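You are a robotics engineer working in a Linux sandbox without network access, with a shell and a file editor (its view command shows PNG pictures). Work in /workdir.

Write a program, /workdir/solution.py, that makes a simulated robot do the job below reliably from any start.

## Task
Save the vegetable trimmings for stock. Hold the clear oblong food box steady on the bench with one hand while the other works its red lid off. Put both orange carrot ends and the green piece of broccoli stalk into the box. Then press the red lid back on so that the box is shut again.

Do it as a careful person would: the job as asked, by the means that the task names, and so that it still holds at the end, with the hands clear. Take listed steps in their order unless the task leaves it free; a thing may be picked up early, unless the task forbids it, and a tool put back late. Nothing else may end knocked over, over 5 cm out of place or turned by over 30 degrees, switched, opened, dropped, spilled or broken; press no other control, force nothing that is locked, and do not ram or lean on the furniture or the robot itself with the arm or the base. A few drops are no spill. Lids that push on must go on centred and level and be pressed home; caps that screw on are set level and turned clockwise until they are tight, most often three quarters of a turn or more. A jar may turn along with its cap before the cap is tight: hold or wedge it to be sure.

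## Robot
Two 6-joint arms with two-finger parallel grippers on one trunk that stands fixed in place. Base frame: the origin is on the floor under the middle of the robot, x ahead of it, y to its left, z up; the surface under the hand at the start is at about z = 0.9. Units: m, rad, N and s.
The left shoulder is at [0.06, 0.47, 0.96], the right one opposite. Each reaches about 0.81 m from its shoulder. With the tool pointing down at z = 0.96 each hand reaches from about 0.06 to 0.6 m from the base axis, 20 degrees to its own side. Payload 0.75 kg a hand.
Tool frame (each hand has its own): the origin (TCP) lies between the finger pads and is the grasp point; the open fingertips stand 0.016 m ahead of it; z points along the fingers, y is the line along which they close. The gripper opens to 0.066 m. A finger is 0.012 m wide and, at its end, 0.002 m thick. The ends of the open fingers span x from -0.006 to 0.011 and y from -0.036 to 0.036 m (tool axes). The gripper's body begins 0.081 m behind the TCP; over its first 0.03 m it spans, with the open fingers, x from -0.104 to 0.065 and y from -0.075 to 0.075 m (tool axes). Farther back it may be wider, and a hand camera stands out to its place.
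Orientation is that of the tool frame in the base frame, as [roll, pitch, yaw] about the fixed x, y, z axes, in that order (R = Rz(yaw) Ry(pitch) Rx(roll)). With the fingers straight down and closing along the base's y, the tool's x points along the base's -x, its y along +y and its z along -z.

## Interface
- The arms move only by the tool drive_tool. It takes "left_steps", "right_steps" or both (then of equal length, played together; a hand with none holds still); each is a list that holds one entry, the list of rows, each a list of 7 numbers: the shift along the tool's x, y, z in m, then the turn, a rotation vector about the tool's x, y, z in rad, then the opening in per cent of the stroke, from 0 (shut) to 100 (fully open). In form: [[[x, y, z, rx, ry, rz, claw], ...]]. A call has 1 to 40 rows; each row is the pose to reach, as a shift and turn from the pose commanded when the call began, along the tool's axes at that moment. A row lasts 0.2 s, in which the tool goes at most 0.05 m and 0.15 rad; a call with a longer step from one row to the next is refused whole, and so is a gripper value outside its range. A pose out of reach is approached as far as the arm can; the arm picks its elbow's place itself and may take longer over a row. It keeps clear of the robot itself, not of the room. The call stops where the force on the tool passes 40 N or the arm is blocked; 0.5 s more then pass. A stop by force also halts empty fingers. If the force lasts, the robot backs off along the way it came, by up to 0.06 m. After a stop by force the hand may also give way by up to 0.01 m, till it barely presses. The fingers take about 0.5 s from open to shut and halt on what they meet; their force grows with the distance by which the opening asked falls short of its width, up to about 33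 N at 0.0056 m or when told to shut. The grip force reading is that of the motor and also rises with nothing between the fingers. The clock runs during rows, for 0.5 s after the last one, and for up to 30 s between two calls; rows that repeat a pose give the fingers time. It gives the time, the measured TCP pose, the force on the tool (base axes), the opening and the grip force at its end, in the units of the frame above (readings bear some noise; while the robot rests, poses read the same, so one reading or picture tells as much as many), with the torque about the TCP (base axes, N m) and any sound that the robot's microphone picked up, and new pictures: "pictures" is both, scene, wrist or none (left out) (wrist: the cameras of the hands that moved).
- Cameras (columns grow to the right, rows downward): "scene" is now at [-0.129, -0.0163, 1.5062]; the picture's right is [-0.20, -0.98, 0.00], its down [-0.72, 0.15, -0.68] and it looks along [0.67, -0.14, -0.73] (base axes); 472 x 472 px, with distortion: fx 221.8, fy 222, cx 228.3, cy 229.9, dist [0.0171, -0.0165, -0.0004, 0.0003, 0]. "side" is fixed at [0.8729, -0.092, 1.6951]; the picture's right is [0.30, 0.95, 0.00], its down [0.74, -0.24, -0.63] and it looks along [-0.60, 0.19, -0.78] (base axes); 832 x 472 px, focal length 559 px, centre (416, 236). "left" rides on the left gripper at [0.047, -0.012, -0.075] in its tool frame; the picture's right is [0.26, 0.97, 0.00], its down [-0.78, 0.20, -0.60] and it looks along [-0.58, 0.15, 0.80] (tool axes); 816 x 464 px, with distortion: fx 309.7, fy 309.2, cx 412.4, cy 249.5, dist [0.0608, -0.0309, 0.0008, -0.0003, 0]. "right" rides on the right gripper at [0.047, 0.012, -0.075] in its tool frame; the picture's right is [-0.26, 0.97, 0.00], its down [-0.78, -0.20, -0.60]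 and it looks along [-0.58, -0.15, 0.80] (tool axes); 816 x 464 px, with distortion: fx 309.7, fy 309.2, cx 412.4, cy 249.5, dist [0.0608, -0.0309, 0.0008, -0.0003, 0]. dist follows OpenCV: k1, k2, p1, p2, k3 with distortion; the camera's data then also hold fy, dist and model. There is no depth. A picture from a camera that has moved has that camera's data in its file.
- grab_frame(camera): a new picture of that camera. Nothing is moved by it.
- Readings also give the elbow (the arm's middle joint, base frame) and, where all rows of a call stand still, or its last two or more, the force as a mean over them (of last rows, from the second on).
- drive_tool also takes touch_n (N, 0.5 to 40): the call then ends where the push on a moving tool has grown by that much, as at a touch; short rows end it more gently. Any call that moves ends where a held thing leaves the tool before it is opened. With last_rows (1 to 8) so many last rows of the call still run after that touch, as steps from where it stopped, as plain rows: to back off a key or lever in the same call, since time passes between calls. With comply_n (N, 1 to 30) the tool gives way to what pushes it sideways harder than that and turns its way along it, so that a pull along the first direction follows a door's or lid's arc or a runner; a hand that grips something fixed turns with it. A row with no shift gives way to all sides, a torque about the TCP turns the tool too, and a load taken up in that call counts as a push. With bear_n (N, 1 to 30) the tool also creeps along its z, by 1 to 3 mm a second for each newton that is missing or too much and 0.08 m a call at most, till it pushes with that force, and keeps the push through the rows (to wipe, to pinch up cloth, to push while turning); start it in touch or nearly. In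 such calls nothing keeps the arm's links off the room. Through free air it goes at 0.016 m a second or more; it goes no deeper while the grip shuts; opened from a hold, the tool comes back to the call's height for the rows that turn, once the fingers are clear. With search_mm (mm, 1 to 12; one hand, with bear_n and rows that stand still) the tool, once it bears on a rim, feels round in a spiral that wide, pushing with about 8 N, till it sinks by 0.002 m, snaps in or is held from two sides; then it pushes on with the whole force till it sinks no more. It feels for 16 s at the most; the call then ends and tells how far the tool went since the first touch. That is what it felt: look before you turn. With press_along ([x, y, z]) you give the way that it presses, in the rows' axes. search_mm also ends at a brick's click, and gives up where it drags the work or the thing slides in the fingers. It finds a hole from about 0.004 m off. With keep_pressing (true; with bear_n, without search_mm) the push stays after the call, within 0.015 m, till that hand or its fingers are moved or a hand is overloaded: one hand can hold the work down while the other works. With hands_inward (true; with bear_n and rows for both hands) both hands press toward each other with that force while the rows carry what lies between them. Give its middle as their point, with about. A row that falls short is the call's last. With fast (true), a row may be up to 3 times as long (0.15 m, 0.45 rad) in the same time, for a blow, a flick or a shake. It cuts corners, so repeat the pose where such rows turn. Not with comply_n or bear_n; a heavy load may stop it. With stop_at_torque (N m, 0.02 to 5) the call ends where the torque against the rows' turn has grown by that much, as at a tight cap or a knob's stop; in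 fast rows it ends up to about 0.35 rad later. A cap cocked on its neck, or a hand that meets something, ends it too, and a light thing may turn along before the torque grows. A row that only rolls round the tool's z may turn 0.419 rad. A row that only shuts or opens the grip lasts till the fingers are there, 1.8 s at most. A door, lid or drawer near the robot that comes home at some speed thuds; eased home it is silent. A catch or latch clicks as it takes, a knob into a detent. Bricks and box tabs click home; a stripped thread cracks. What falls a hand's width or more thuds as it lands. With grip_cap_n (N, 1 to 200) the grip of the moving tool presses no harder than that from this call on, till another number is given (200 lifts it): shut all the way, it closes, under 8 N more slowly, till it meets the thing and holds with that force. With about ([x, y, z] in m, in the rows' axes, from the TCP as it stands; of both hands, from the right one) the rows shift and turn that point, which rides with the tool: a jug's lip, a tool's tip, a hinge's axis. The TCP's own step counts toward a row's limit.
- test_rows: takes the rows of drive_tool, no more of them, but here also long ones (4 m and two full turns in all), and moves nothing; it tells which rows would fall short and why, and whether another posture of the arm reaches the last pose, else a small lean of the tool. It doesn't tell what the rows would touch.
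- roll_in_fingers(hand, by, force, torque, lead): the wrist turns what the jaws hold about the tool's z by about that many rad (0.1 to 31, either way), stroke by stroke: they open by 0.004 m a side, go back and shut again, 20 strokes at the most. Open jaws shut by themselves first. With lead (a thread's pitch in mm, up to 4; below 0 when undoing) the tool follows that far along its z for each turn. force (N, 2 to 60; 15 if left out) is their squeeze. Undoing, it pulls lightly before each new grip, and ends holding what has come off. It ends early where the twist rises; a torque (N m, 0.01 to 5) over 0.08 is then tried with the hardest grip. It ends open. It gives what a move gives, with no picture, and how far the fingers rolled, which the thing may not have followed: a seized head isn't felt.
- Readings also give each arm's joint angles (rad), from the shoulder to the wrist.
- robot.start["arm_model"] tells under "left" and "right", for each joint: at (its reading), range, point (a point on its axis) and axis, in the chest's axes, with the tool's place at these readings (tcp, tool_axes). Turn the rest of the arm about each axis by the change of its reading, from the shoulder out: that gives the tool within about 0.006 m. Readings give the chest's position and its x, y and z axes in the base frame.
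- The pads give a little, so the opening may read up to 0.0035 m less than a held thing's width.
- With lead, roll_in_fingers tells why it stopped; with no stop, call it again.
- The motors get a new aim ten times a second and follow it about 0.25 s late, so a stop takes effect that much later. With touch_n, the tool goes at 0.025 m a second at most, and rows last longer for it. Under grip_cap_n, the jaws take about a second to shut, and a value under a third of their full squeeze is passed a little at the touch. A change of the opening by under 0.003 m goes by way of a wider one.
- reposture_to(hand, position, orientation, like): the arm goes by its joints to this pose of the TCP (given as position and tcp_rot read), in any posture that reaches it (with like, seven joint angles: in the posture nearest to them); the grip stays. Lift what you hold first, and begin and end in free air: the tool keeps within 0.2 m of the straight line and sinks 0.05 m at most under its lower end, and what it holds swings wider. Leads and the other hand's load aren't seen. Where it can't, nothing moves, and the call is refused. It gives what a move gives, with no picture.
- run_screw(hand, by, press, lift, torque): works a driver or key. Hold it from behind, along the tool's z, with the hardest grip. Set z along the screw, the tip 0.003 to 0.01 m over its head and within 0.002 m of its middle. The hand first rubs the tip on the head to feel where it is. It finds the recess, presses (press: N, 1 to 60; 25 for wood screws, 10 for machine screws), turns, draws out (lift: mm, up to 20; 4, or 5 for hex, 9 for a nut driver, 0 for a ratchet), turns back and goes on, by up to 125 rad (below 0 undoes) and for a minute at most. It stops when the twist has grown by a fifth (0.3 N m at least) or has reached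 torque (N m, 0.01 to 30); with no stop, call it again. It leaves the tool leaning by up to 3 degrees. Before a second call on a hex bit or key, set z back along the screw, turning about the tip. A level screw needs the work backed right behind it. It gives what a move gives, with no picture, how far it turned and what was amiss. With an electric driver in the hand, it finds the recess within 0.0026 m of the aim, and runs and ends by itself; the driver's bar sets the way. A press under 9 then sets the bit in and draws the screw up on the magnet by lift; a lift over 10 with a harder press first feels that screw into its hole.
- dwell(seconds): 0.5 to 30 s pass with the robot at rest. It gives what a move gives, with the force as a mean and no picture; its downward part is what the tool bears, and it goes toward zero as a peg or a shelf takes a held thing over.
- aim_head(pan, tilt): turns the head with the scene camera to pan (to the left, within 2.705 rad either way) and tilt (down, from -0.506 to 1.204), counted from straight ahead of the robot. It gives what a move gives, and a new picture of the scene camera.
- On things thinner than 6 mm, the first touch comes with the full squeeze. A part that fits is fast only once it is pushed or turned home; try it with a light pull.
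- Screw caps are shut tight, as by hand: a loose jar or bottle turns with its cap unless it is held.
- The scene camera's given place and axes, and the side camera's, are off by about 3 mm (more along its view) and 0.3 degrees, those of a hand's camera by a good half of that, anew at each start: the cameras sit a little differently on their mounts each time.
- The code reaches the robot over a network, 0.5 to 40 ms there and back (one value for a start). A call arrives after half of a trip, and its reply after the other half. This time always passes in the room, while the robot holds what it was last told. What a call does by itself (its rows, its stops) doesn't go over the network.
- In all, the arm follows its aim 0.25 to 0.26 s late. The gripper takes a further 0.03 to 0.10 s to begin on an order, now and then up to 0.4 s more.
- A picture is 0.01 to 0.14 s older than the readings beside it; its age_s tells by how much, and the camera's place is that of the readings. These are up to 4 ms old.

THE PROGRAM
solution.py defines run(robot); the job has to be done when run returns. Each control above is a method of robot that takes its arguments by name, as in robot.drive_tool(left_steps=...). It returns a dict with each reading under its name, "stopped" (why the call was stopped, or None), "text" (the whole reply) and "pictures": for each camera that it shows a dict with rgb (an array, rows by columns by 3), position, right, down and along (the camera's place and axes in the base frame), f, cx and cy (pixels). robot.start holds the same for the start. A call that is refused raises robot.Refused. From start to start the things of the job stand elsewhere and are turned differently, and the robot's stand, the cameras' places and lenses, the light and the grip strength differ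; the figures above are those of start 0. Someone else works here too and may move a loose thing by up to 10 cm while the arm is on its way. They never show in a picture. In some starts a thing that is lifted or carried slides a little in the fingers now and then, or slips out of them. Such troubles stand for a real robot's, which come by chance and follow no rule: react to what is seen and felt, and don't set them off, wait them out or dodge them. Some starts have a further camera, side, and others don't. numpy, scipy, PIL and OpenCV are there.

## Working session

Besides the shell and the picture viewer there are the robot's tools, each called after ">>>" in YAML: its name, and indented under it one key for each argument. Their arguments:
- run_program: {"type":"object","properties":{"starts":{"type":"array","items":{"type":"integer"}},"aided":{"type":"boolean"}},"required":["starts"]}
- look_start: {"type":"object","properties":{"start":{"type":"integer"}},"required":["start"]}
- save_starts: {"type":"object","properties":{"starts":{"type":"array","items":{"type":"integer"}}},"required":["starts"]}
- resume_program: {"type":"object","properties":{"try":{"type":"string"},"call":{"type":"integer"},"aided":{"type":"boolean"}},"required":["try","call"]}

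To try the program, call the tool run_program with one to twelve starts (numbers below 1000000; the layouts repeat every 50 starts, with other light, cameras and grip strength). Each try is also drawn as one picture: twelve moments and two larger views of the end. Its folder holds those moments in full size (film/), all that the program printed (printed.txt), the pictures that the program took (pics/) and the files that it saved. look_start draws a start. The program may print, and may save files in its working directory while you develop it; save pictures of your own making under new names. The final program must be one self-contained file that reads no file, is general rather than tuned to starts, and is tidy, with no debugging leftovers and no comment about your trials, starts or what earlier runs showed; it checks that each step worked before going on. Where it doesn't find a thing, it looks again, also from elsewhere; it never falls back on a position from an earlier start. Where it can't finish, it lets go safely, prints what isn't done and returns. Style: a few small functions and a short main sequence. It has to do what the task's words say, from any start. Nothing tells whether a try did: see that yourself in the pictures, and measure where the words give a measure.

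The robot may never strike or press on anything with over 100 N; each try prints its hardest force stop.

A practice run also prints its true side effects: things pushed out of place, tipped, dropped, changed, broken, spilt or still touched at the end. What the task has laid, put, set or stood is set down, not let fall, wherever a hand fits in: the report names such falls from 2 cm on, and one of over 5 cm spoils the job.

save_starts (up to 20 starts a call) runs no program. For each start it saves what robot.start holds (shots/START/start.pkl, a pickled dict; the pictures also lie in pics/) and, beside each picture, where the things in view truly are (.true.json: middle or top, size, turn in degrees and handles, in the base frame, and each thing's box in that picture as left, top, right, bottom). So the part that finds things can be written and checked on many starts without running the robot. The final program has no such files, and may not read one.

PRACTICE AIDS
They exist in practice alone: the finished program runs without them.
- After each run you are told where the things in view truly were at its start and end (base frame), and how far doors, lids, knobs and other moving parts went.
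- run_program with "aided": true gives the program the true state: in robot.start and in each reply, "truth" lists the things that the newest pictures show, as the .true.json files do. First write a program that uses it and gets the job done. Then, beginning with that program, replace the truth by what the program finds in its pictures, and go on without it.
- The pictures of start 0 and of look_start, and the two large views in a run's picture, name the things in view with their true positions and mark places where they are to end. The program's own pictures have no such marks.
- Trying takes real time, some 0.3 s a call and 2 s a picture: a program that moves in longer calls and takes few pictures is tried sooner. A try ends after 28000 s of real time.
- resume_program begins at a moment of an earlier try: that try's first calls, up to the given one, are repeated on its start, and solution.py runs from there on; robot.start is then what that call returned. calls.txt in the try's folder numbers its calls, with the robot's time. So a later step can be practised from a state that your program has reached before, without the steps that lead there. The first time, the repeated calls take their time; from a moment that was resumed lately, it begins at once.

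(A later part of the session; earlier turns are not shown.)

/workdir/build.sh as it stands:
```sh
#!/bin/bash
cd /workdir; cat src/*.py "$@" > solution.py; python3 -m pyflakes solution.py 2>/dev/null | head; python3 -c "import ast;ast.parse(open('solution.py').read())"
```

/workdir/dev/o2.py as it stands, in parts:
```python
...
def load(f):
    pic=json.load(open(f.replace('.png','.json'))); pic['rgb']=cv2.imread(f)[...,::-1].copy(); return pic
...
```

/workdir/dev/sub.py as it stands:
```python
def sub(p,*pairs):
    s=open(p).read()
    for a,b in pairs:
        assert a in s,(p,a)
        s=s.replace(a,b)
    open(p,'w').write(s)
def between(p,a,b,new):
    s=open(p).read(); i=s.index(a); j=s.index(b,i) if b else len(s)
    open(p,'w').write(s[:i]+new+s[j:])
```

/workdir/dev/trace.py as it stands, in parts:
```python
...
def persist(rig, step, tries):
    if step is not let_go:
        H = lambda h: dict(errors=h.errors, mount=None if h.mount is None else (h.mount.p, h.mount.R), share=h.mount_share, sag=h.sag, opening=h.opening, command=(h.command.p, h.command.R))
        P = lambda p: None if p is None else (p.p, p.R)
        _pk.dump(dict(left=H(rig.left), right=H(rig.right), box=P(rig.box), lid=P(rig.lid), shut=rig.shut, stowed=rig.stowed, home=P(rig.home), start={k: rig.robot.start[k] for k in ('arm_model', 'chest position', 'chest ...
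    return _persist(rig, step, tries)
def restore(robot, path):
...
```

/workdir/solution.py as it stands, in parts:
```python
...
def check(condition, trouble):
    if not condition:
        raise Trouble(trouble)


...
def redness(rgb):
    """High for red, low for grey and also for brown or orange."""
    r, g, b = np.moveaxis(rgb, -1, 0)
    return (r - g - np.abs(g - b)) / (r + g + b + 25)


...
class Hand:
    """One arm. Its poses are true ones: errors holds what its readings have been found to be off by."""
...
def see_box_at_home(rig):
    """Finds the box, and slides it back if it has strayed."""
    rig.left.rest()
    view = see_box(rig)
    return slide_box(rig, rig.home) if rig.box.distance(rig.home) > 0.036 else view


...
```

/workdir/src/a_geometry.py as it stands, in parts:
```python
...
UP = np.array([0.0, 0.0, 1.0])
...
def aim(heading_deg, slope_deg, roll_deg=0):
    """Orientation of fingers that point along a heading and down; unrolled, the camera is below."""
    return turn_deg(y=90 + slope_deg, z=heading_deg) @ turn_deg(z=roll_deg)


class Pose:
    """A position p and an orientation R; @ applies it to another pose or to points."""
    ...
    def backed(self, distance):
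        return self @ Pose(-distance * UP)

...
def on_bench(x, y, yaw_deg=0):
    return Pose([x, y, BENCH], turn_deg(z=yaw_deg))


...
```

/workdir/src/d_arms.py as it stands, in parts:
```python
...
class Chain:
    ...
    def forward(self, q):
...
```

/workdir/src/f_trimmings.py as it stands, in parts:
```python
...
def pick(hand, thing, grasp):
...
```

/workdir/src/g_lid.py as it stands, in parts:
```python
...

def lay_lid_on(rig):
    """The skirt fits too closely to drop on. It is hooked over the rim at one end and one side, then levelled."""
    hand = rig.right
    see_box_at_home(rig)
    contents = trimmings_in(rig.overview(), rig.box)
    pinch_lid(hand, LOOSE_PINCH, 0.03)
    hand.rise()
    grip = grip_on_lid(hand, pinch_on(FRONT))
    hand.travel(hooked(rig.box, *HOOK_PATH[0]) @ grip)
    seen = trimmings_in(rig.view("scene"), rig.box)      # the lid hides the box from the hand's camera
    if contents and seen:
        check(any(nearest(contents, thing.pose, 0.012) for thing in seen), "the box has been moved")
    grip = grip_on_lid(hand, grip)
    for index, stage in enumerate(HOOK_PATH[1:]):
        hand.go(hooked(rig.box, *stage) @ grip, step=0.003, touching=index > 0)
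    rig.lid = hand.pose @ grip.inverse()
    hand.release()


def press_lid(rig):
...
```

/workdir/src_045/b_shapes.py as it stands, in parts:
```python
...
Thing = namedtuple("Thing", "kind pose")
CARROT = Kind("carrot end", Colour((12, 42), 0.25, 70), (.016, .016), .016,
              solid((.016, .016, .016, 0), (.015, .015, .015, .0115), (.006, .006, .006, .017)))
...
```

```bash
cd /workdir; grep -n "pick right" -A14 runs/052_start215/log.txt | grep "go \|pick" | head -24 | cut -c1-160; cat > dev/e31.py <<'E'

def run(robot):
    rig = restore(robot, '/workdir/runs/050_start215/state_fill_box_72.pkl')
    rig.box = on_bench(.4034, -.1737, -90.5); rig.right.sag = _pk.load(open('/workdir/runs/050_start215/moves.pkl', 'rb'))[0]['sag']
    M = [m for m in _pk.load(open('/workdir/runs/050_start215/moves.pkl', 'rb')) if m['call'] == 91][0]
    rig.right.sag = M['sag']; rig.right.command = rig.right.chain.forward(M['cmd'])[0]; rig.right.opening = 0.05
    thing = Thing(CARROT, on_bench(.4985, -.1021)); grasp = Pose(0.0095 * UP, aim(15, 78)).backed(-0.0055)
    def first_pick(rig): pick(rig.right, thing, grasp)
    persist(rig, first_pick, 1)
    for step in (fill_box, shut_box):
        if not persist(rig, step, 8): return print('Not done')
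    persist(rig, let_go, 3); print('done')
E
./build.sh dev/trace.py dev/e31.py
```

```text
12:    > pick right, car [ 495.6 -103.9  900. ] y0.0 t0.0, [0.8 0.8 4.1] y-135.0 t12.0
13-      [8] go right [ 485. -115. 1005.] off [-4.   9.5 -7.9] [-1.8  0.7  0.1] q [ 0.91  0.02  1.41 -0.08] w 0.05
16-      [11] go right [ 486. -113.  967.] off [ 1.3 -0.9  3.5] [ 0.3 -0.3 -0.1] q [ 0.98  0.04  1.35 -0.1 ] w 0.05
17-      [12] go right [ 489. -111.  956.] off [-0.7 -1.7 -1.5] [-0.1  0.5  0.3] q [ 0.99  0.04  1.32 -0.1 ] w 0.05
18-      [13] go right [ 491. -109.  945.] off [ 0.3 -0.2  1.6] [ 0.  -0.1  0.2] q [ 1.    0.04  1.3  -0.1 ] w 0.05
19-      [14] go right [ 493. -107.  934.] off [-0.6 -1.1 -0.5] [-0.  -0.1  0.1] q [ 1.02  0.04  1.26 -0.1 ] w 0.05
22-      [16] go right [ 496. -103.  905.] off [ 0.3 -0.2 -1.1] [ 0.  -0.1 -0.3] q [ 1.05  0.03  1.2  -0.09] w 0.05
93:    > pick right, car [516.6 -19.1 900. ] y-0.0 t0.0, [1.9 1.9 4.7] y-135.0 t30.0
94-      [80] go right [ 490.  -45. 1005.] off [  6.   -1.4 -16.2] [-2.   0.1  0.1] q [ 1.03 -0.    1.04 -0.02] w 0.0498
97-      [83] go right [495. -41. 967.] off [-0.   0.6 -6.1] [-0.1  0.5 -0. ] q [ 1.13  0.03  0.91 -0.02] w 0.0498
98-      [84] go right [500. -36. 955.] off [0.3 0.5 0.3] [-0.   0.3  0.1] q [ 1.1   0.02  0.91 -0.02] w 0.0498
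99-      [85] go right [504. -31. 943.] off [-1.2 -1.4  0.5] [-0.2  0.2  0.1] q [ 1.09  0.02  0.9  -0.02] w 0.0498
100-      [86] go right [509. -26. 931.] off [1.5 1.3 0.5] [ 0.3 -0.7 -0.3] q [1.06 0.01 0.87 0.  ] w 0.0498
103-      [88] go right [518. -16. 907.] off [-1.6 -1.4 -0.9] [-0.1  0.2  0.2] q [ 1.02  0.03  0.86 -0.02] w 0.0498
154:    > pick right, bro [385.   50.9 899.9] y-37.7 t0.0, [0.  2.2 4.5] y-90.0 t24.0
155-      [135] go right [ 366.   27. 1005.] off [ -8.8   4.3 -12.3] [-1.9 -0.5  0.2] q [ 1.02 -0.07  1.18  0.16] w 0.0655
159-      [138] go right [371.  31. 972.] off [ 1.1 -0.4 -4. ] [-0.2  0.2  0.1] q [ 1.09 -0.04  1.07  0.14] w 0.0655
160-      [139] go right [374.  35. 961.] off [ 0.7 -0.8  1.2] [ 0.2 -0.4  0.1] q [ 1.09 -0.05  1.05  0.15] w 0.0655
161-      [140] go right [376.  38. 951.] off [-0.2  0.6 -1. ] [-0.3  0.2  0. ] q [ 1.07 -0.05  1.05  0.16] w 0.0655
162-      [141] go right [379.  42. 940.] off [-1.6 -1.3 -2.8] [-0.6  0.5  0.1] q [ 1.06 -0.05  1.04  0.17] w 0.0655
163-      [142] go right [381.  46. 930.] off [1.3 1.7 2.8] [ 0.6 -0.3 -0.2] q [ 1.05 -0.06  1.01  0.19] w 0.0655
166-      [144] go right [388.  54. 906.] off [ 2.6 -1.   0.2] [ 0.1  0.1 -0.3] q [ 1.03 -0.06  0.98  0.19] w 0.0655
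```

>>> resume_program:
  try: "runs/050_start215"
  call: 92
  aided: true

```text
start 215: the program ran to its end; ended at 468 s after 218 calls; force stops 0; side effects: none; picture: runs/053_start215/film.png
truly, at the start (base frame, m): food box middle [0.41, -0.176, 0.93], turned -90.0 degrees; carrot end middle [0.499, -0.104, 0.908], turned -153.0 degrees; broccoli stalk middle [0.419, 0.11, 0.909], turned 136.0 degrees; carrot end middle [0.497, 0.066, 0.908], turned -43.0 degrees; lid middle [0.41, -0.176, 0.959], turned -90.0 degrees; worn scouring pad middle [0.65, 0.45, 0.905]
truly, at the end (base frame, m): food box middle [0.386, -0.218, 0.93], turned -84.0 degrees; carrot end middle [0.376, -0.167, 0.912], turned 170.0 degrees; broccoli stalk middle [0.379, -0.215, 0.913], turned 96.0 degrees; carrot end middle [0.383, -0.256, 0.912], turned -84.0 degrees; lid middle [0.386, -0.218, 0.959], turned -84.0 degrees; coffee mug middle [0.63, -0.466, 0.947], turned 110.0 degrees
truly, parts that move: top drawer slides from 0 (shut) to 420 (open) mm: 0 at the start, 0 to 0 on the way, 0 at the end; left cupboard door turns from 0 (shut) to 95 (open) degrees: 0 at the start, 0 to 0 on the way, 0 at the end; dial turns from 0 (shut) to 355 (open) degrees: 0 at the start, 0 to 0 on the way, 0 at the end; middle drawer slides from 0 (shut) to 420 (open) mm: 0 at the start, 0 to 0 on the way, 0 at the end
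first_pick: something is in the way of the right hand
done
```

```bash
cd /workdir; head -50 runs/053_start215/log.txt | cut -c1-190; cp -r src src_053
```

```text
> pick right, car [ 498.5 -102.1  900. ] y0.0 t0.0, [1.1 0.3 4.1] y-165.0 t12.0
     [4] TRUE foo [ 476 -200  930] y-90 t0 | car [ 499 -104  908] y-153 t0 | bro [419 110 909] y136 t0 | car [497  66 908] y-43 t0 | lid [ 433 -438  918] y-85 t0
  [4] look right
  = see_trimming car [ 496.2 -103.6  900.4] y0.0 t0.0 
  [5] go right [ 487. -107.  966.] off [-0.5 -0.3 -0.2] [-0.  0.  0.] q [ 0.98 -0.08  1.33  0.49] w 0.0496
  [6] go right [ 489. -106.  955.] off [-0.9  0.1  7.3] [ 0.4 -0.6  0.1] q [ 0.98 -0.08  1.32  0.49] w 0.0493
  [7] go right [ 490. -106.  944.] off [ 3.1  4.1 16.8] [ 1.2 -1.9  0.5] q [ 0.96 -0.09  1.31  0.48] w 0.0489
  [8] go right [ 486. -108.  976.] off [-1.7 -2.1  2. ] [-0.1 -0.  -0.4] q [ 0.98 -0.09  1.35  0.5 ] w 0.0496
  !! TROUBLE something is in the way of the right hand
> let_go 
  [10] jaws right 0.0586 {} -> 0.0586 0.1
  [11] go right [ 472. -115. 1028.] off [-1.6  0.6  4.9] [ 0.  -0.4  0.3] q [ 0.97 -0.09  1.39  0.5 ] w 0.0586
  [14] jaws left 0.0749 {} -> 0.0659 0.0
> fill_box 
  > take_stock 
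       [16] TRUE foo [ 478 -197  930] y-91 t0 | car [ 499 -104  908] y-153 t0 | bro [419 110 909] y136 t0 | car [497  66 908] y-43 t0 | lid [ 433 -438  918] y-85 t0
    [16] look right
    = fit_box [ 471.6 -196.5  899.6] y-91.4 t0.3 
    [18] look right
    = fit_box [ 472.2 -196.3  899.3] y-91.2 t0.2 
    > slide_box , [ 377.3 -207.5  900. ] y-84.5 t0.0
      [21] go right [ 429. -225.  952.] off [-1.7 -0.2 -2.2] [-0.   0.1  0. ] q [1.72 0.47 1.07 1.8 ] w 0.0294
      [22] jaws right 0 {'force': 10, 'rows': 7} -> 0.0076 16.8
      [23] go right [ 335. -241.  948.] off [ 0.1 -0.   1.4] [ 0.1 -0.9  0.2] q [2.05 0.49 1.02 1.69] w 0.0071
      [24] jaws right 0.0161 {} -> 0.0162 0.1
      [25] go right [ 336. -262.  995.] off [-1.8 -0.2 -1. ] [ 0.1 -0.3 -0.1] q [1.98 0.47 1.18 1.7 ] w 0.0162
         [28] TRUE foo [ 378 -208  930] y-85 t0 | car [ 499 -104  908] y-153 t0 | bro [419 110 909] y136 t0 | car [497  66 908] y-43 t0 | lid [ 433 -438  918] y-85 t0
      [28] look right
      = fit_box [ 371.6 -207.4  899.3] y-84.6 t0.2 
    = slide_box  
    = trimmings_in  
    = trimmings_in car [ 495.6 -103.9  900. ] y0.0 t0.0, car [493.8  66.4 900. ] y-0.0 t0.0, bro [416.  110.4 899.9] y-40.3 t0.0 
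  = take_stock in[] out[car [ 495.6 -103.9  900. ] y0.0 t0.0, car [493.8  66.4 900. ] y-0.0 t0.0, bro [416.  110.4 899.9] y-40.3 t0.0] (2.2s)
  > put_in_box , in[] out[car [ 495.6 -103.9  900. ] y0.0 t0.0, car [493.8  66.4 900. ] y-0.0 t0.0, bro [416.  110.4 899.9] y-40.3 t0.0], car [ 495.6 -103.9  900. ] y0.0 t0.0, [0.8 0.8 4.1] 
    > pick right, car [ 495.6 -103.9  900. ] y0.0 t0.0, [0.8 0.8 4.1] y-135.0 t12.0
      [33] look right
      = see_trimming car [ 496.2 -102.8  900. ] y0.0 t0.0 
      [34] go right [ 489. -114.  971.] off [-0.2  1.7 -1.1] [ 0.3 -0.2  0.2] q [ 0.97  0.04  1.35 -0.11] w 0.0496
      [35] go right [ 490. -111.  958.] off [-0.1  0.9 -1. ] [-0.1  0.4  0.3] q [ 0.97  0.04  1.34 -0.11] w 0.0496
      [36] go right [ 491. -109.  946.] off [-0.6  0.7  0.8] [ 0.1  0.2 -0.1] q [ 0.99  0.04  1.3  -0.1 ] w 0.0496
      [37] go right [ 493. -106.  933.] off [-0.9  1.2 -0.2] [-0.2 -0.5  0.3] q [ 1.02  0.03  1.26 -0.1 ] w 0.0496
      [38] look right
      = see_trimming car [ 496.1 -103.4  900.9] y0.0 t0.0 
      [39] go right [ 497. -103.  905.] off [-0.7 -0.3 -0.4] [-0.3  0.1  0.1] q [ 1.04  0.03  1.21 -0.1 ] w 0.0496
      [40] jaws right 0 {'force': 12, 'rows': 7} -> 0.0307 12.8
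       [43] TRUE foo [ 378 -208  930] y-85 t0 | car [ 358 -207 1020] y168 t9 | bro [419 110 909] y136 t0 | car [497  66 908] y-43 t0 | lid [ 433 -438  918] y-85 t0
    [43] look right
    = fit_box [ 371.  -207.4  899.7] y-84.5 t0.6 
    = plan_drop [ 367.5 -171.6  915.3] y-174.5 t12.0 
    > carry_to right, [ 367.5 -171.6  915.3] y-174.5 t12.0
```

```bash
cd /workdir; python3 - <<'E'
import sys; sys.path.insert(0,'dev')
from sub import sub
sub('src/g_lid.py',('''        lay_lid_on(rig)
    press_lid(rig)
''','''        lay_lid_on(rig)
    press_lid(rig)
    see_box_at_home(rig)
    check(rig.shut, "the lid has come off again")
'''))
E
OMP_NUM_THREADS=1 timeout 200 python3 dev/mock.py 0 4 12 14 | cut -c1-150; ./build.sh; tail -5 solution.py; wc -l solution.py
```

```text
0 OK picks=rc0 rc24 rb24 in c-36 c36 b0 rows=870   3s
4 OK picks=rc24 rc36 lb12 rb30 in c-36 c36 b0 rows=998   7s
12 OK picks=rb18 rc18 rb30 lc12 rc30 in c-36 c0 b36 rows=1149   21s
14 OK picks=rc18 lc0 rc30 lb0 rb18 in c-36 c36 b0 rows=1126   9s
        if not persist(rig, step, 8):
            print("Not done:", ", ".join(words for _, words in steps[index:]))
            return
    persist(rig, let_go, 3)
    print("The trimmings are in the box and the box is shut.")
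1244 solution.py
```

>>> run_program:
  starts: [250,253,255,256,262,264,266,270,273,279,281,283]

```text
start 250: the program ran to its end; ended at 293 s after 213 calls; force stops 0; side effects: none; picture: runs/054_start250/film.png
truly, at the start (base frame, m): food box middle [0.36, -0.142, 0.93], turned -90.0 degrees; carrot end middle [0.446, -0.118, 0.908], turned -151.0 degrees; broccoli stalk middle [0.321, 0.084, 0.909], turned -32.0 degrees; carrot end middle [0.54, -0.091, 0.908], turned 0.0 degrees; lid middle [0.36, -0.142, 0.959], turned -90.0 degrees; worn scouring pad middle [0.6, 0.5, 0.905]; sponge middle [0.585, 0.298, 0.916]; coffee mug middle [0.58, -0.431, 0.947], turned 110.0 degrees
truly, at the end (base frame, m): food box middle [0.364, -0.148, 0.93], turned -89.0 degrees; carrot end middle [0.361, -0.11, 0.912], turned -134.0 degrees; broccoli stalk middle [0.355, -0.156, 0.913], turned -89.0 degrees; carrot end middle [0.358, -0.202, 0.912], turned -64.0 degrees; coffee mug middle [0.58, -0.431, 0.947], turned 110.0 degrees; lid middle [0.364, -0.148, 0.959], turned -89.0 degrees; worn scouring pad middle [0.6, 0.5, 0.905]; sponge middle [0.585, 0.298, 0.916]
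truly, parts that move: dial turns from 0 (shut) to 355 (open) degrees: 0 at the start, 0 to 0 on the way, 0 at the end; top drawer slides from 0 (shut) to 420 (open) mm: 0 at the start, 0 to 0 on the way, 0 at the end; left cupboard door turns from 0 (shut) to 95 (open) degrees: 0 at the start, 0 to 0 on the way, 0 at the end; middle drawer slides from 0 (shut) to 420 (open) mm: 0 at the start, 0 to 0 on the way, 0 at the end
The trimmings are in the box and the box is shut.

start 253: the program ran to its end; ended at 393 s after 278 calls; force stops 0; side effects: none; picture: runs/054_start253/film.png
truly, at the start (base frame, m): food box middle [0.31, -0.129, 0.93], turned -90.0 degrees; carrot end middle [0.347, 0.041, 0.908], turned -99.0 degrees; broccoli stalk middle [0.371, 0.127, 0.909], turned 137.0 degrees; carrot end middle [0.456, 0.108, 0.908], turned 74.0 degrees; lid middle [0.31, -0.129, 0.959], turned -90.0 degrees; coffee mug middle [0.53, -0.419, 0.947], turned 110.0 degrees; sponge middle [0.535, 0.311, 0.916]; dirty plate middle [0.625, 0.091, 0.912], turned -90.0 degrees
truly, at the end (base frame, m): food box middle [0.318, -0.138, 0.93], turned -88.0 degrees; carrot end middle [0.305, -0.101, 0.912], turned -154.0 degrees; broccoli stalk middle [0.31, -0.141, 0.913], turned 92.0 degrees; carrot end middle [0.307, -0.18, 0.912], turned 0.0 degrees; coffee mug middle [0.53, -0.419, 0.947], turned 110.0 degrees; worn scouring pad middle [0.55, 0.45, 0.905]; sponge middle [0.535, 0.311, 0.916]; lid middle [0.318, -0.138, 0.959], turned -87.0 degrees; saucepan lid middle [0.682, -0.439, 1.015], turned 115.0 degrees
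truly, parts that move: dial turns from 0 (shut) to 355 (open) degrees: 0 at the start, 0 to 0 on the way, 0 at the end; top drawer slides from 0 (shut) to 420 (open) mm: 0 at the start, 0 to 0 on the way, 0 at the end; middle drawer slides from 0 (shut) to 420 (open) mm: 0 at the start, 0 to 0 on the way, 0 at the end; left cupboard door turns from 0 (shut) to 95 (open) degrees: 0 at the start, 0 to 0 on the way, 0 at the end
fill_box: the carrot end is not where it was
The trimmings are in the box and the box is shut.

start 255: the program ran to its end; ended at 317 s after 231 calls; force stops 0; side effects: none; picture: runs/054_start255/film.png
truly, at the start (base frame, m): food box middle [0.31, -0.183, 0.93], turned -90.0 degrees; carrot end middle [0.476, -0.167, 0.908], turned -33.0 degrees; broccoli stalk middle [0.399, 0.079, 0.909], turned -65.0 degrees; carrot end middle [0.376, -0.052, 0.908], turned 65.0 degrees; lid middle [0.31, -0.183, 0.959], turned -90.0 degrees; worn scouring pad middle [0.55, 0.45, 0.905]; sponge middle [0.535, 0.257, 0.916]; coffee mug middle [0.53, -0.473, 0.947], turned 110.0 degrees
truly, at the end (base frame, m): food box middle [0.318, -0.19, 0.93], turned -88.0 degrees; carrot end middle [0.314, -0.153, 0.912], turned -76.0 degrees; broccoli stalk middle [0.306, -0.195, 0.913], turned -86.0 degrees; carrot end middle [0.311, -0.24, 0.912], turned 21.0 degrees; coffee mug middle [0.53, -0.473, 0.947], turned 110.0 degrees; lid middle [0.318, -0.19, 0.959], turned -88.0 degrees; worn scouring pad middle [0.55, 0.45, 0.905]; sponge middle [0.535, 0.257, 0.916]; saucepan lid middle [0.682, -0.493, 1.015], turned 115.0 degrees; saucepan middle [0.647, -0.418, 0.949], turned 115.0 degrees
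truly, parts that move: dial turns from 0 (shut) to 355 (open) degrees: 0 at the start, 0 to 0 on the way, 0 at the end; top drawer slides from 0 (shut) to 420 (open) mm: 0 at the start, 0 to 0 on the way, 0 at the end; left cupboard door turns from 0 (shut) to 95 (open) degrees: 0 at the start, 0 to 0 on the way, 0 at the end
The trimmings are in the box and the box is shut.

start 256: the program ran to its end; ended at 382 s after 274 calls; force stops 2, the hardest at 40 N; side effects: none; picture: runs/054_start256/film.png
truly, at the start (base frame, m): food box middle [0.36, -0.187, 0.93], turned -90.0 degrees; carrot end middle [0.481, -0.169, 0.908], turned -54.0 degrees; broccoli stalk middle [0.397, -0.065, 0.909], turned 52.0 degrees; carrot end middle [0.483, 0.038, 0.908], turned -114.0 degrees; lid middle [0.36, -0.187, 0.959], turned -90.0 degrees; worn scouring pad middle [0.6, 0.45, 0.905]; sponge middle [0.585, 0.253, 0.916]
truly, at the end (base frame, m): food box middle [0.37, -0.199, 0.93], turned -90.0 degrees; carrot end middle [0.366, -0.16, 0.912], turned -82.0 degrees; broccoli stalk middle [0.363, -0.196, 0.913], turned -1.0 degrees; carrot end middle [0.358, -0.235, 0.912], turned -163.0 degrees; lid middle [0.37, -0.199, 0.959], turned -90.0 degrees; coffee mug middle [0.58, -0.477, 0.947], turned 110.0 degrees; worn scouring pad middle [0.6, 0.45, 0.905]; sponge middle [0.585, 0.253, 0.916]
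truly, parts that move: dial turns from 0 (shut) to 355 (open) degrees: 0 at the start, 0 to 0 on the way, 0 at the end; top drawer slides from 0 (shut) to 420 (open) mm: 0 at the start, 0 to 0 on the way, 0 at the end; left cupboard door turns from 0 (shut) to 95 (open) degrees: 0 at the start, 0 to 0 on the way, 0 at the end; middle drawer slides from 0 (shut) to 420 (open) mm: 0 at the start, 0 to 0 on the way, 0 at the end
open_box: a move was stopped in row 7 (right hand): the force on the tool passed its limit at 40 N (the readings are from after the stop); the commanded pose is now the measured one
open_box: a move was stopped in row 6 (right hand): the force on the tool passed its limit at 40 N (the readings are from after the stop); the commanded pose is now the measured one
The trimmings are in the box and the box is shut.

start 262: the program ran to its end; ended at 523 s after 349 calls; force stops 0; side effects: none; picture: runs/054_start262/film.png
truly, at the start (base frame, m): food box middle [0.46, -0.143, 0.93], turned -90.0 degrees; carrot end middle [0.575, -0.183, 0.908], turned 50.0 degrees; broccoli stalk middle [0.414, 0.006, 0.909], turned 170.0 degrees; carrot end middle [0.497, 0.097, 0.908], turned -72.0 degrees; lid middle [0.46, -0.143, 0.959], turned -90.0 degrees
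truly, at the end (base frame, m): food box middle [0.478, -0.157, 0.93], turned -87.0 degrees; carrot end middle [0.474, -0.116, 0.912], turned 85.0 degrees; broccoli stalk middle [0.473, -0.196, 0.913], turned 180.0 degrees; carrot end middle [0.467, -0.157, 0.912], turned -115.0 degrees; lid middle [0.478, -0.157, 0.959], turned -87.0 degrees
truly, parts that move: dial turns from 0 (shut) to 355 (open) degrees: 0 at the start, 0 to 0 on the way, 0 at the end; top drawer slides from 0 (shut) to 420 (open) mm: 0 at the start, 0 to 0 on the way, 0 at the end; left cupboard door turns from 0 (shut) to 95 (open) degrees: 0 at the start, 0 to 0 on the way, 0 at the end; middle drawer slides from 0 (shut) to 420 (open) mm: 0 at the start, 0 to 0 on the way, 0 at the end
fill_box: the carrot end is not where it was
shut_box: the lid has not gone over the rim
The trimmings are in the box and the box is shut.

start 264: the program ran to its end; ended at 375 s after 263 calls; force stops 0; side effects: none; picture: runs/054_start264/film.png
truly, at the start (base frame, m): food box middle [0.31, -0.084, 0.93], turned -90.0 degrees; carrot end middle [0.463, -0.039, 0.908], turned -162.0 degrees; broccoli stalk middle [0.292, 0.15, 0.909], turned 117.0 degrees; carrot end middle [0.352, 0.171, 0.908], turned -67.0 degrees; lid middle [0.31, -0.084, 0.959], turned -90.0 degrees; sponge middle [0.535, 0.356, 0.916]; dirty plate middle [0.625, 0.136, 0.912], turned -90.0 degrees; coffee mug middle [0.53, -0.374, 0.947], turned 110.0 degrees
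truly, at the end (base frame, m): food box middle [0.319, -0.095, 0.93], turned -89.0 degrees; carrot end middle [0.311, -0.05, 0.912], turned 157.0 degrees; broccoli stalk middle [0.313, -0.096, 0.913], turned 95.0 degrees; carrot end middle [0.313, -0.138, 0.912], turned -113.0 degrees; coffee mug middle [0.53, -0.374, 0.947], turned 110.0 degrees; sponge middle [0.535, 0.356, 0.916]; worn scouring pad middle [0.55, 0.55, 0.905]; lid middle [0.319, -0.095, 0.959], turned -89.0 degrees; saucepan lid middle [0.682, -0.394, 1.015], turned 115.0 degrees; sauce plate middle [0.615, -0.619, 0.914], turned -90.0 degrees; top drawer middle [0.393, 0.362, 0.741], slid to 0.0 (shut 0.0, open 0.42)
truly, parts that move: top drawer slides from 0 (shut) to 420 (open) mm: 0 at the start, 0 to 0 on the way, 0 at the end; dial turns from 0 (shut) to 355 (open) degrees: 0 at the start, 0 to 0 on the way, 0 at the end; left cupboard door turns from 0 (shut) to 95 (open) degrees: 0 at the start, 0 to 0 on the way, 0 at the end
The trimmings are in the box and the box is shut.

start 266: the program ran to its end; ended at 471 s after 308 calls; force stops 0; side effects: none; picture: runs/054_start266/film.png
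truly, at the start (base frame, m): food box middle [0.31, -0.09, 0.93], turned -90.0 degrees; carrot end middle [0.527, -0.05, 0.908], turned -134.0 degrees; broccoli stalk middle [0.292, 0.128, 0.909], turned 31.0 degrees; carrot end middle [0.456, 0.05, 0.908], turned 12.0 degrees; lid middle [0.31, -0.09, 0.959], turned -90.0 degrees; dirty plate middle [0.625, 0.13, 0.912], turned -90.0 degrees; sponge middle [0.535, 0.35, 0.916]; coffee mug middle [0.53, -0.38, 0.947], turned 110.0 degrees
truly, at the end (base frame, m): food box middle [0.342, -0.105, 0.93], turned -94.0 degrees; carrot end middle [0.332, -0.141, 0.912], turned 176.0 degrees; broccoli stalk middle [0.344, -0.105, 0.913], turned 176.0 degrees; carrot end middle [0.331, -0.068, 0.912], turned -47.0 degrees; coffee mug middle [0.53, -0.38, 0.947], turned 110.0 degrees; sponge middle [0.535, 0.35, 0.916]; worn scouring pad middle [0.55, 0.55, 0.905]; lid middle [0.342, -0.105, 0.959], turned -94.0 degrees; saucepan lid middle [0.682, -0.4, 1.015], turned 115.0 degrees; sauce plate middle [0.615, -0.625, 0.914], turned -90.0 degrees; top drawer middle [0.393, 0.362, 0.741], slid to 0.0 (shut 0.0, open 0.42)
truly, parts that move: top drawer slides from 0 (shut) to 420 (open) mm: 0 at the start, 0 to 0 on the way, 0 at the end; dial turns from 0 (shut) to 355 (open) degrees: 0 at the start, 0 to 0 on the way, 0 at the end; left cupboard door turns from 0 (shut) to 95 (open) degrees: 0 at the start, 0 to 0 on the way, 0 at the end; middle drawer slides from 0 (shut) to 420 (open) mm: 0 at the start, 0 to 0 on the way, 0 at the end
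shut_box: the lid has slipped out
let_go: a move was stopped in row 1 (right hand): the held thing left the tool; the commanded pose is now the measured one
shut_box: the lid has not gone over the rim
The trimmings are in the box and the box is shut.

start 270: the program ran to its end; ended at 505 s after 329 calls; force stops 0; side effects: none; picture: runs/054_start270/film.png
truly, at the start (base frame, m): food box middle [0.31, -0.117, 0.93], turned -90.0 degrees; carrot end middle [0.447, -0.168, 0.908], turned 124.0 degrees; broccoli stalk middle [0.383, 0.161, 0.909], turned -160.0 degrees; carrot end middle [0.391, 0.017, 0.908], turned 112.0 degrees; lid middle [0.31, -0.117, 0.959], turned -90.0 degrees; coffee mug middle [0.53, -0.407, 0.947], turned 110.0 degrees; dirty plate middle [0.625, 0.103, 0.912], turned -90.0 degrees; sponge middle [0.535, 0.323, 0.916]
truly, at the end (base frame, m): food box middle [0.316, -0.128, 0.93], turned -88.0 degrees; carrot end middle [0.306, -0.093, 0.912], turned 99.0 degrees; broccoli stalk middle [0.306, -0.121, 0.921], turned 98.0 degrees; carrot end middle [0.307, -0.164, 0.912], turned 67.0 degrees; coffee mug middle [0.53, -0.407, 0.947], turned 110.0 degrees; worn scouring pad middle [0.55, 0.5, 0.905]; sponge middle [0.535, 0.323, 0.916]; lid middle [0.316, -0.128, 0.959], turned -88.0 degrees; saucepan lid middle [0.682, -0.428, 1.015], turned 115.0 degrees; saucepan middle [0.647, -0.353, 0.949], turned 115.0 degrees; sauce plate middle [0.615, -0.652, 0.914], turned -90.0 degrees
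truly, parts that move: dial turns from 0 (shut) to 355 (open) degrees: 0 at the start, 0 to 0 on the way, 0 at the end; top drawer slides from 0 (shut) to 420 (open) mm: 0 at the start, 0 to 0 on the way, 0 at the end; left cupboard door turns from 0 (shut) to 95 (open) degrees: 0 at the start, 0 to 0 on the way, 0 at the end; middle drawer slides from 0 (shut) to 420 (open) mm: 0 at the start, 0 to 0 on the way, 0 at the end
find_box: the views of the lid do not agree
find_box: the views of the lid do not agree
find_box: the views of the lid do not agree
The trimmings are in the box and the box is shut.

start 273: the program ran to its end; ended at 322 s after 231 calls; force stops 0; side effects: none; picture: runs/054_start273/film.png
truly, at the start (base frame, m): food box middle [0.31, -0.257, 0.93], turned -90.0 degrees; carrot end middle [0.33, -0.109, 0.908], turned 4.0 degrees; broccoli stalk middle [0.309, -0.042, 0.909], turned -148.0 degrees; carrot end middle [0.408, -0.157, 0.908], turned -157.0 degrees; lid middle [0.31, -0.257, 0.959], turned -90.0 degrees; coffee mug middle [0.53, -0.547, 0.947], turned 110.0 degrees; worn scouring pad middle [0.55, 0.4, 0.905]; saucepan lid middle [0.682, -0.567, 1.015], turned 115.0 degrees; saucepan middle [0.647, -0.492, 0.949], turned 115.0 degrees; plastic tumbler middle [0.715, -0.377, 0.946], turned -90.0 degrees; sponge middle [0.535, 0.183, 0.916]; dial middle [0.72, -0.257, 0.948], turned to 0.0 degrees (shut 0.0, open 355.0)
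truly, at the end (base frame, m): food box middle [0.324, -0.267, 0.93], turned -90.0 degrees; carrot end middle [0.32, -0.304, 0.912], turned -41.0 degrees; broccoli stalk middle [0.315, -0.266, 0.913], turned -179.0 degrees; carrot end middle [0.32, -0.232, 0.912], turned 156.0 degrees; lid middle [0.324, -0.267, 0.959], turned -90.0 degrees; coffee mug middle [0.53, -0.547, 0.947], turned 110.0 degrees; worn scouring pad middle [0.55, 0.4, 0.905]; saucepan lid middle [0.682, -0.567, 1.015], turned 115.0 degrees; sponge middle [0.535, 0.183, 0.916]; saucepan middle [0.647, -0.492, 0.949], turned 115.0 degrees
truly, parts that move: dial turns from 0 (shut) to 355 (open) degrees: 0 at the start, 0 to 0 on the way, 0 at the end; top drawer slides from 0 (shut) to 420 (open) mm: 0 at the start, 0 to 0 on the way, 0 at the end; left cupboard door turns from 0 (shut) to 95 (open) degrees: 0 at the start, 0 to 0 on the way, 0 at the end
The trimmings are in the box and the box is shut.

start 279: the program ran to its end; ended at 380 s after 273 calls; force stops 0; side effects: none; picture: runs/054_start279/film.png
truly, at the start (base frame, m): food box middle [0.36, -0.139, 0.93], turned -90.0 degrees; carrot end middle [0.444, -0.13, 0.908], turned -150.0 degrees; broccoli stalk middle [0.385, 0.155, 0.909], turned -114.0 degrees; carrot end middle [0.448, 0.094, 0.908], turned -178.0 degrees; lid middle [0.36, -0.139, 0.959], turned -90.0 degrees; worn scouring pad middle [0.6, 0.5, 0.905]; sponge middle [0.585, 0.301, 0.916]
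truly, at the end (base frame, m): food box middle [0.371, -0.149, 0.93], turned -89.0 degrees; carrot end middle [0.37, -0.111, 0.912], turned -148.0 degrees; broccoli stalk middle [0.361, -0.153, 0.913], turned -88.0 degrees; carrot end middle [0.36, -0.194, 0.912], turned 134.0 degrees; coffee mug middle [0.58, -0.429, 0.947], turned 110.0 degrees; lid middle [0.371, -0.149, 0.959], turned -89.0 degrees; worn scouring pad middle [0.6, 0.5, 0.905]; sponge middle [0.585, 0.301, 0.916]
truly, parts that move: dial turns from 0 (shut) to 355 (open) degrees: 0 at the start, 0 to 0 on the way, 0 at the end; top drawer slides from 0 (shut) to 420 (open) mm: 0 at the start, 0 to 0 on the way, 0 at the end; left cupboard door turns from 0 (shut) to 95 (open) degrees: 0 at the start, 0 to 0 on the way, 0 at the end; middle drawer slides from 0 (shut) to 420 (open) mm: 0 at the start, 0 to 0 on the way, 0 at the end
The trimmings are in the box and the box is shut.

start 281: the program ran to its end; ended at 331 s after 234 calls; force stops 0; side effects: none; picture: runs/054_start281/film.png
truly, at the start (base frame, m): food box middle [0.36, -0.154, 0.93], turned -90.0 degrees; carrot end middle [0.593, -0.16, 0.908], turned 15.0 degrees; broccoli stalk middle [0.347, 0.134, 0.909], turned 86.0 degrees; carrot end middle [0.51, 0.052, 0.908], turned 178.0 degrees; lid middle [0.36, -0.154, 0.959], turned -90.0 degrees; sponge middle [0.585, 0.286, 0.916]; coffee mug middle [0.58, -0.444, 0.947], turned 110.0 degrees
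truly, at the end (base frame, m): food box middle [0.37, -0.161, 0.93], turned -88.0 degrees; carrot end middle [0.358, -0.125, 0.912], turned -12.0 degrees; broccoli stalk middle [0.375, -0.202, 0.913], turned -172.0 degrees; carrot end middle [0.361, -0.164, 0.912], turned 135.0 degrees; coffee mug middle [0.58, -0.444, 0.947], turned 110.0 degrees; lid middle [0.37, -0.162, 0.961], turned -87.0 degrees; worn scouring pad middle [0.6, 0.5, 0.905]; sponge middle [0.585, 0.286, 0.916]
truly, parts that move: dial turns from 0 (shut) to 355 (open) degrees: 0 at the start, 0 to 0 on the way, 0 at the end; top drawer slides from 0 (shut) to 420 (open) mm: 0 at the start, 0 to 0 on the way, 0 at the end; left cupboard door turns from 0 (shut) to 95 (open) degrees: 0 at the start, 0 to 0 on the way, 0 at the end; middle drawer slides from 0 (shut) to 420 (open) mm: 0 at the start, 0 to 0 on the way, 0 at the end
The trimmings are in the box and the box is shut.

start 283: the program ran to its end; ended at 403 s after 260 calls; force stops 0; side effects: none; picture: runs/054_start283/film.png
truly, at the start (base frame, m): food box middle [0.36, -0.137, 0.93], turned -90.0 degrees; carrot end middle [0.357, 0.004, 0.908], turned -6.0 degrees; broccoli stalk middle [0.472, 0.142, 0.909], turned -101.0 degrees; carrot end middle [0.501, -0.097, 0.908], turned 77.0 degrees; lid middle [0.36, -0.137, 0.959], turned -90.0 degrees; coffee mug middle [0.58, -0.426, 0.947], turned 110.0 degrees; sponge middle [0.585, 0.303, 0.916]
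truly, at the end (base frame, m): food box middle [0.368, -0.148, 0.93], turned -88.0 degrees; carrot end middle [0.365, -0.184, 0.912], turned -34.0 degrees; broccoli stalk middle [0.357, -0.147, 0.913], turned -178.0 degrees; carrot end middle [0.364, -0.112, 0.912], turned -116.0 degrees; coffee mug middle [0.58, -0.426, 0.947], turned 110.0 degrees; lid middle [0.368, -0.148, 0.959], turned -87.0 degrees; worn scouring pad middle [0.6, 0.45, 0.905]; sponge middle [0.585, 0.303, 0.916]
truly, parts that move: dial turns from 0 (shut) to 355 (open) degrees: 0 at the start, 0 to 0 on the way, 0 at the end; top drawer slides from 0 (shut) to 420 (open) mm: 0 at the start, 0 to 0 on the way, 0 at the end; left cupboard door turns from 0 (shut) to 95 (open) degrees: 0 at the start, 0 to 0 on the way, 0 at the end; middle drawer slides from 0 (shut) to 420 (open) mm: 0 at the start, 0 to 0 on the way, 0 at the end
The trimmings are in the box and the box is shut.
```

```bash
cd /workdir; rm -rf src_054; cp -r src src_054; ls runs/054_start256 runs/054_start256/film; awk '{printf "%s:%s:%s ", $1,$2,substr($4,1,1)}' runs/054_start256/calls.txt | cut -c1-1500; echo; head -c 600 runs/054_start256/calls.txt
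```

```text
runs/054_start256:
calls.txt
film
film.png
pics
printed.txt
solution.py

runs/054_start256/film:
00_0s.png
01_27s.png
02_53s.png
03_77s.png
04_95s.png
05_113s.png
06_160s.png
07_204s.png
08_245s.png
09_294s.png
10_343s.png
11_382s.png
1:2.2:d 2:2.2:g 3:4.9:d 4:5.0:g 5:6.8:d 6:6.9:g 7:12.3:d 8:12.4:g 9:20.2:d 10:20.3:g 11:22.1:d 12:22.1:g 13:27.0:d 14:30.9:d 15:31.0:g 16:33.2:d 17:33.3:g 18:36.6:d 19:36.6:g 20:42.7:d 21:42.7:g 22:45.6:d 23:45.6:g 24:48.3:d 25:48.4:g 26:52.7:d 27:53.4:d 28:53.5:g 29:54.5:d 30:55.5:d 31:56.4:d 32:57.4:d 33:58.3:d 34:58.4:g 35:60.4:d 36:61.9:d 37:63.2:d 38:65.2:d 39:66.3:d 40:69.3:d 41:70.8:d 42:72.0:d 43:74.7:d 44:74.8:g 45:77.4:d 46:77.5:g 47:81.7:d 48:82.5:d 49:82.5:g 50:83.6:d 51:84.5:d 52:85.4:d 53:86.4:d 54:87.3:d 55:87.4:g 56:89.3:d 57:90.8:d 58:92.2:d 59:94.1:d 60:95.5:d 61:98.4:d 62:100.0:d 63:101.1:d 64:103.8:d 65:103.9:g 66:106.5:d 67:106.5:g 68:110.8:d 69:111.6:d 70:111.6:g 71:112.7:d 72:113.4:d 73:114.4:d 74:115.3:d 75:116.2:d 76:117.2:d 77:117.2:g 78:118.5:d 79:122.8:d 80:125.0:d 81:125.8:d 82:127.0:d 83:127.8:d 84:128.7:d 85:129.6:d 86:130.6:d 87:131.5:d 88:132.5:d 89:133.8:d 90:135.2:d 91:137.1:d 92:138.5:d 93:141.6:d 94:141.7:g 95:144.1:d 96:144.1:g 97:148.4:d 98:149.4:d 99:149.4:g 100:151.9:d 101:152.0:g 102:153.3:d 103:153.3:g 104:154.4:d 105:154.5:g 106:156.2:d 107:158.3:d 108:160.4:d 109:165.0:d 110:165.1:g 111:167.0:d 112:167.1:g 113:168.4:d 114:168.5:g 115:170.2:d 116:177.2:d 117:178.8:d 118:179.6:d 119:180.3:d 120:181.1:d 121:181.8:d 122:182.5:d 123:183.5:d 124:184.8:d 125:186.6:d 126:186.6:g 127:188.9:d 128:190.1:d 129:190.1:g 130:192.0:d 131:193.3:d 132:195.3:d 133:196.4:d 134:198.5:d 135:200.1:d 136:203.6:d 137:204.8:d 138:208.9:d 139:209.0:g 140:211

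1 2.2 s drive_tool
2 2.2 s grab_frame
3 4.9 s drive_tool
4 5.0 s grab_frame
5 6.8 s drive_tool
6 6.9 s grab_frame
7 12.3 s drive_tool
8 12.4 s grab_frame
9 20.2 s drive_tool
10 20.3 s grab_frame
11 22.1 s drive_tool
12 22.1 s grab_frame
13 27.0 s drive_tool
14 30.9 s drive_tool
15 31.0 s grab_frame
16 33.2 s drive_tool
17 33.3 s grab_frame
18 36.6 s drive_tool
19 36.6 s grab_frame
20 42.7 s drive_tool
21 42.7 s grab_frame
22 45.6 s drive_tool
23 45.6 s grab_frame
24 48.3 s drive_tool
25 48.4 s grab_frame
26 52.7 s drive_tool
27 53.4 s drive_tool
28 53.5 s grab_frame
29 54.5 s drive_tool
30 55.
```

View /workdir/runs/054_start256/film.png

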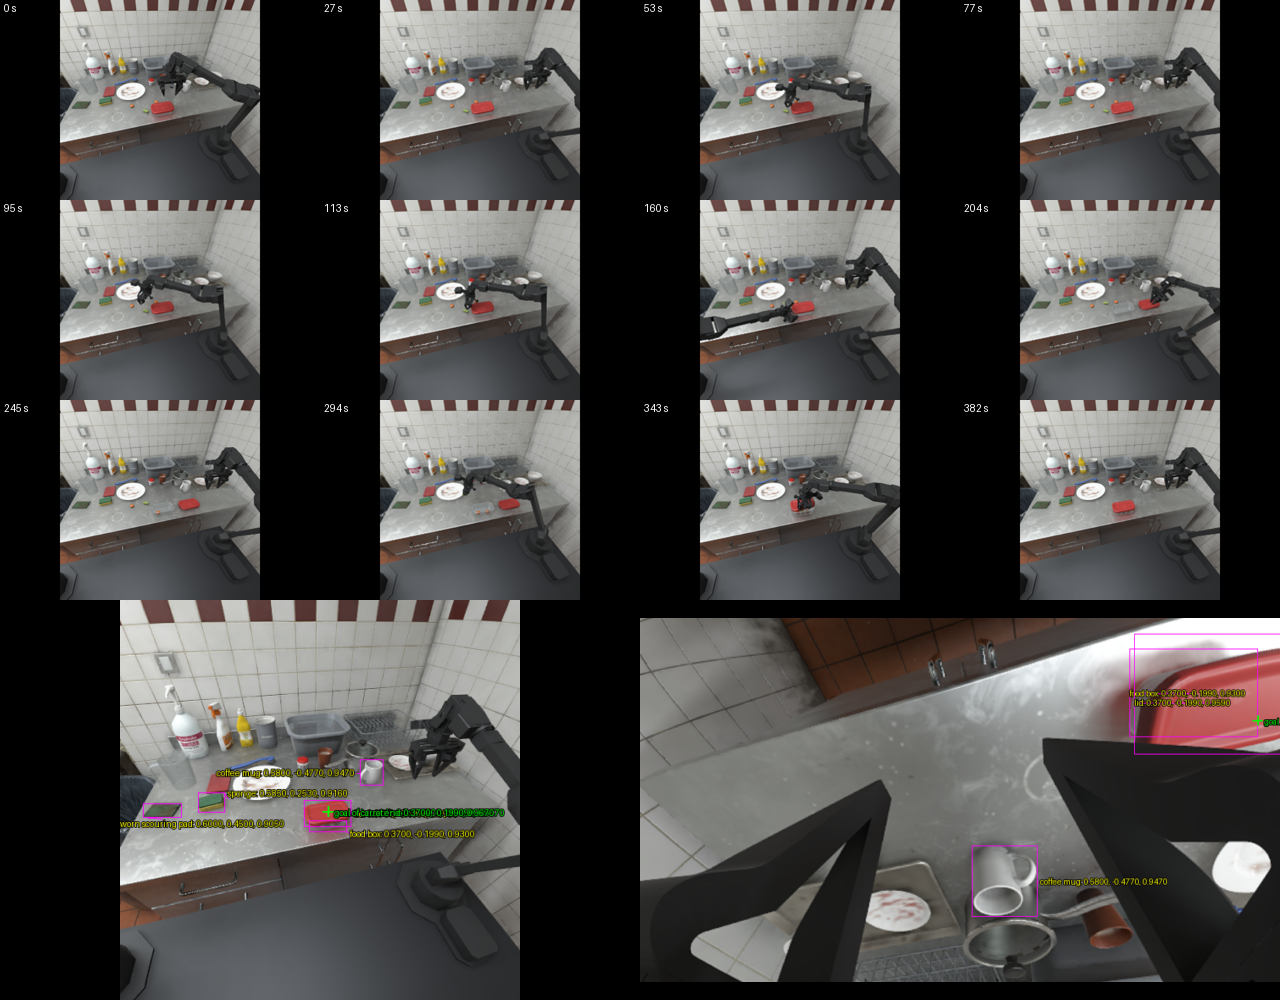

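```bash
cd /workdir; ls; wc -l src/*.py; cat build.sh
```

```text
L.sh
build.sh
dev
hook.sh
lg.sh
lg2.sh
mk.sh
mont.py
pics
runs
shots
show.py
solution.py
src
src_041
src_045
src_053
src_054
start0
t1.py
t10.py
t11.py
t12.py
t13.py
t14.py
t15.py
t16.py
t17.py
t18.py
t19.py
t2.py
t20.py
t21.py
t22.py
t23.py
t24.py
t25.py
t26.py
t27.py
t28.py
t29.py
t3.py
t30.py
t31.py
t32.py
t33.py
t34.py
t35.py
t36.py
t37.py
t38.py
t39.py
t4.py
t40.py
t41.py
t42.py
t43.py
t44.py
t45.py
t46.py
t47.py
t48.py
t5.py
t6.py
t7.py
t8.py
t9.py
tab.py
v
  120 src/a_geometry.py
  107 src/b_shapes.py
  253 src/c_pictures.py
  259 src/d_arms.py
  147 src/e_looking.py
  147 src/f_trimmings.py
  174 src/g_lid.py
   37 src/h_main.py
 1244 total
#!/bin/bash
cd /workdir; cat src/*.py "$@" > solution.py; python3 -m pyflakes solution.py 2>/dev/null | head; python3 -c "import ast;ast.parse(open('solution.py').read())"
```

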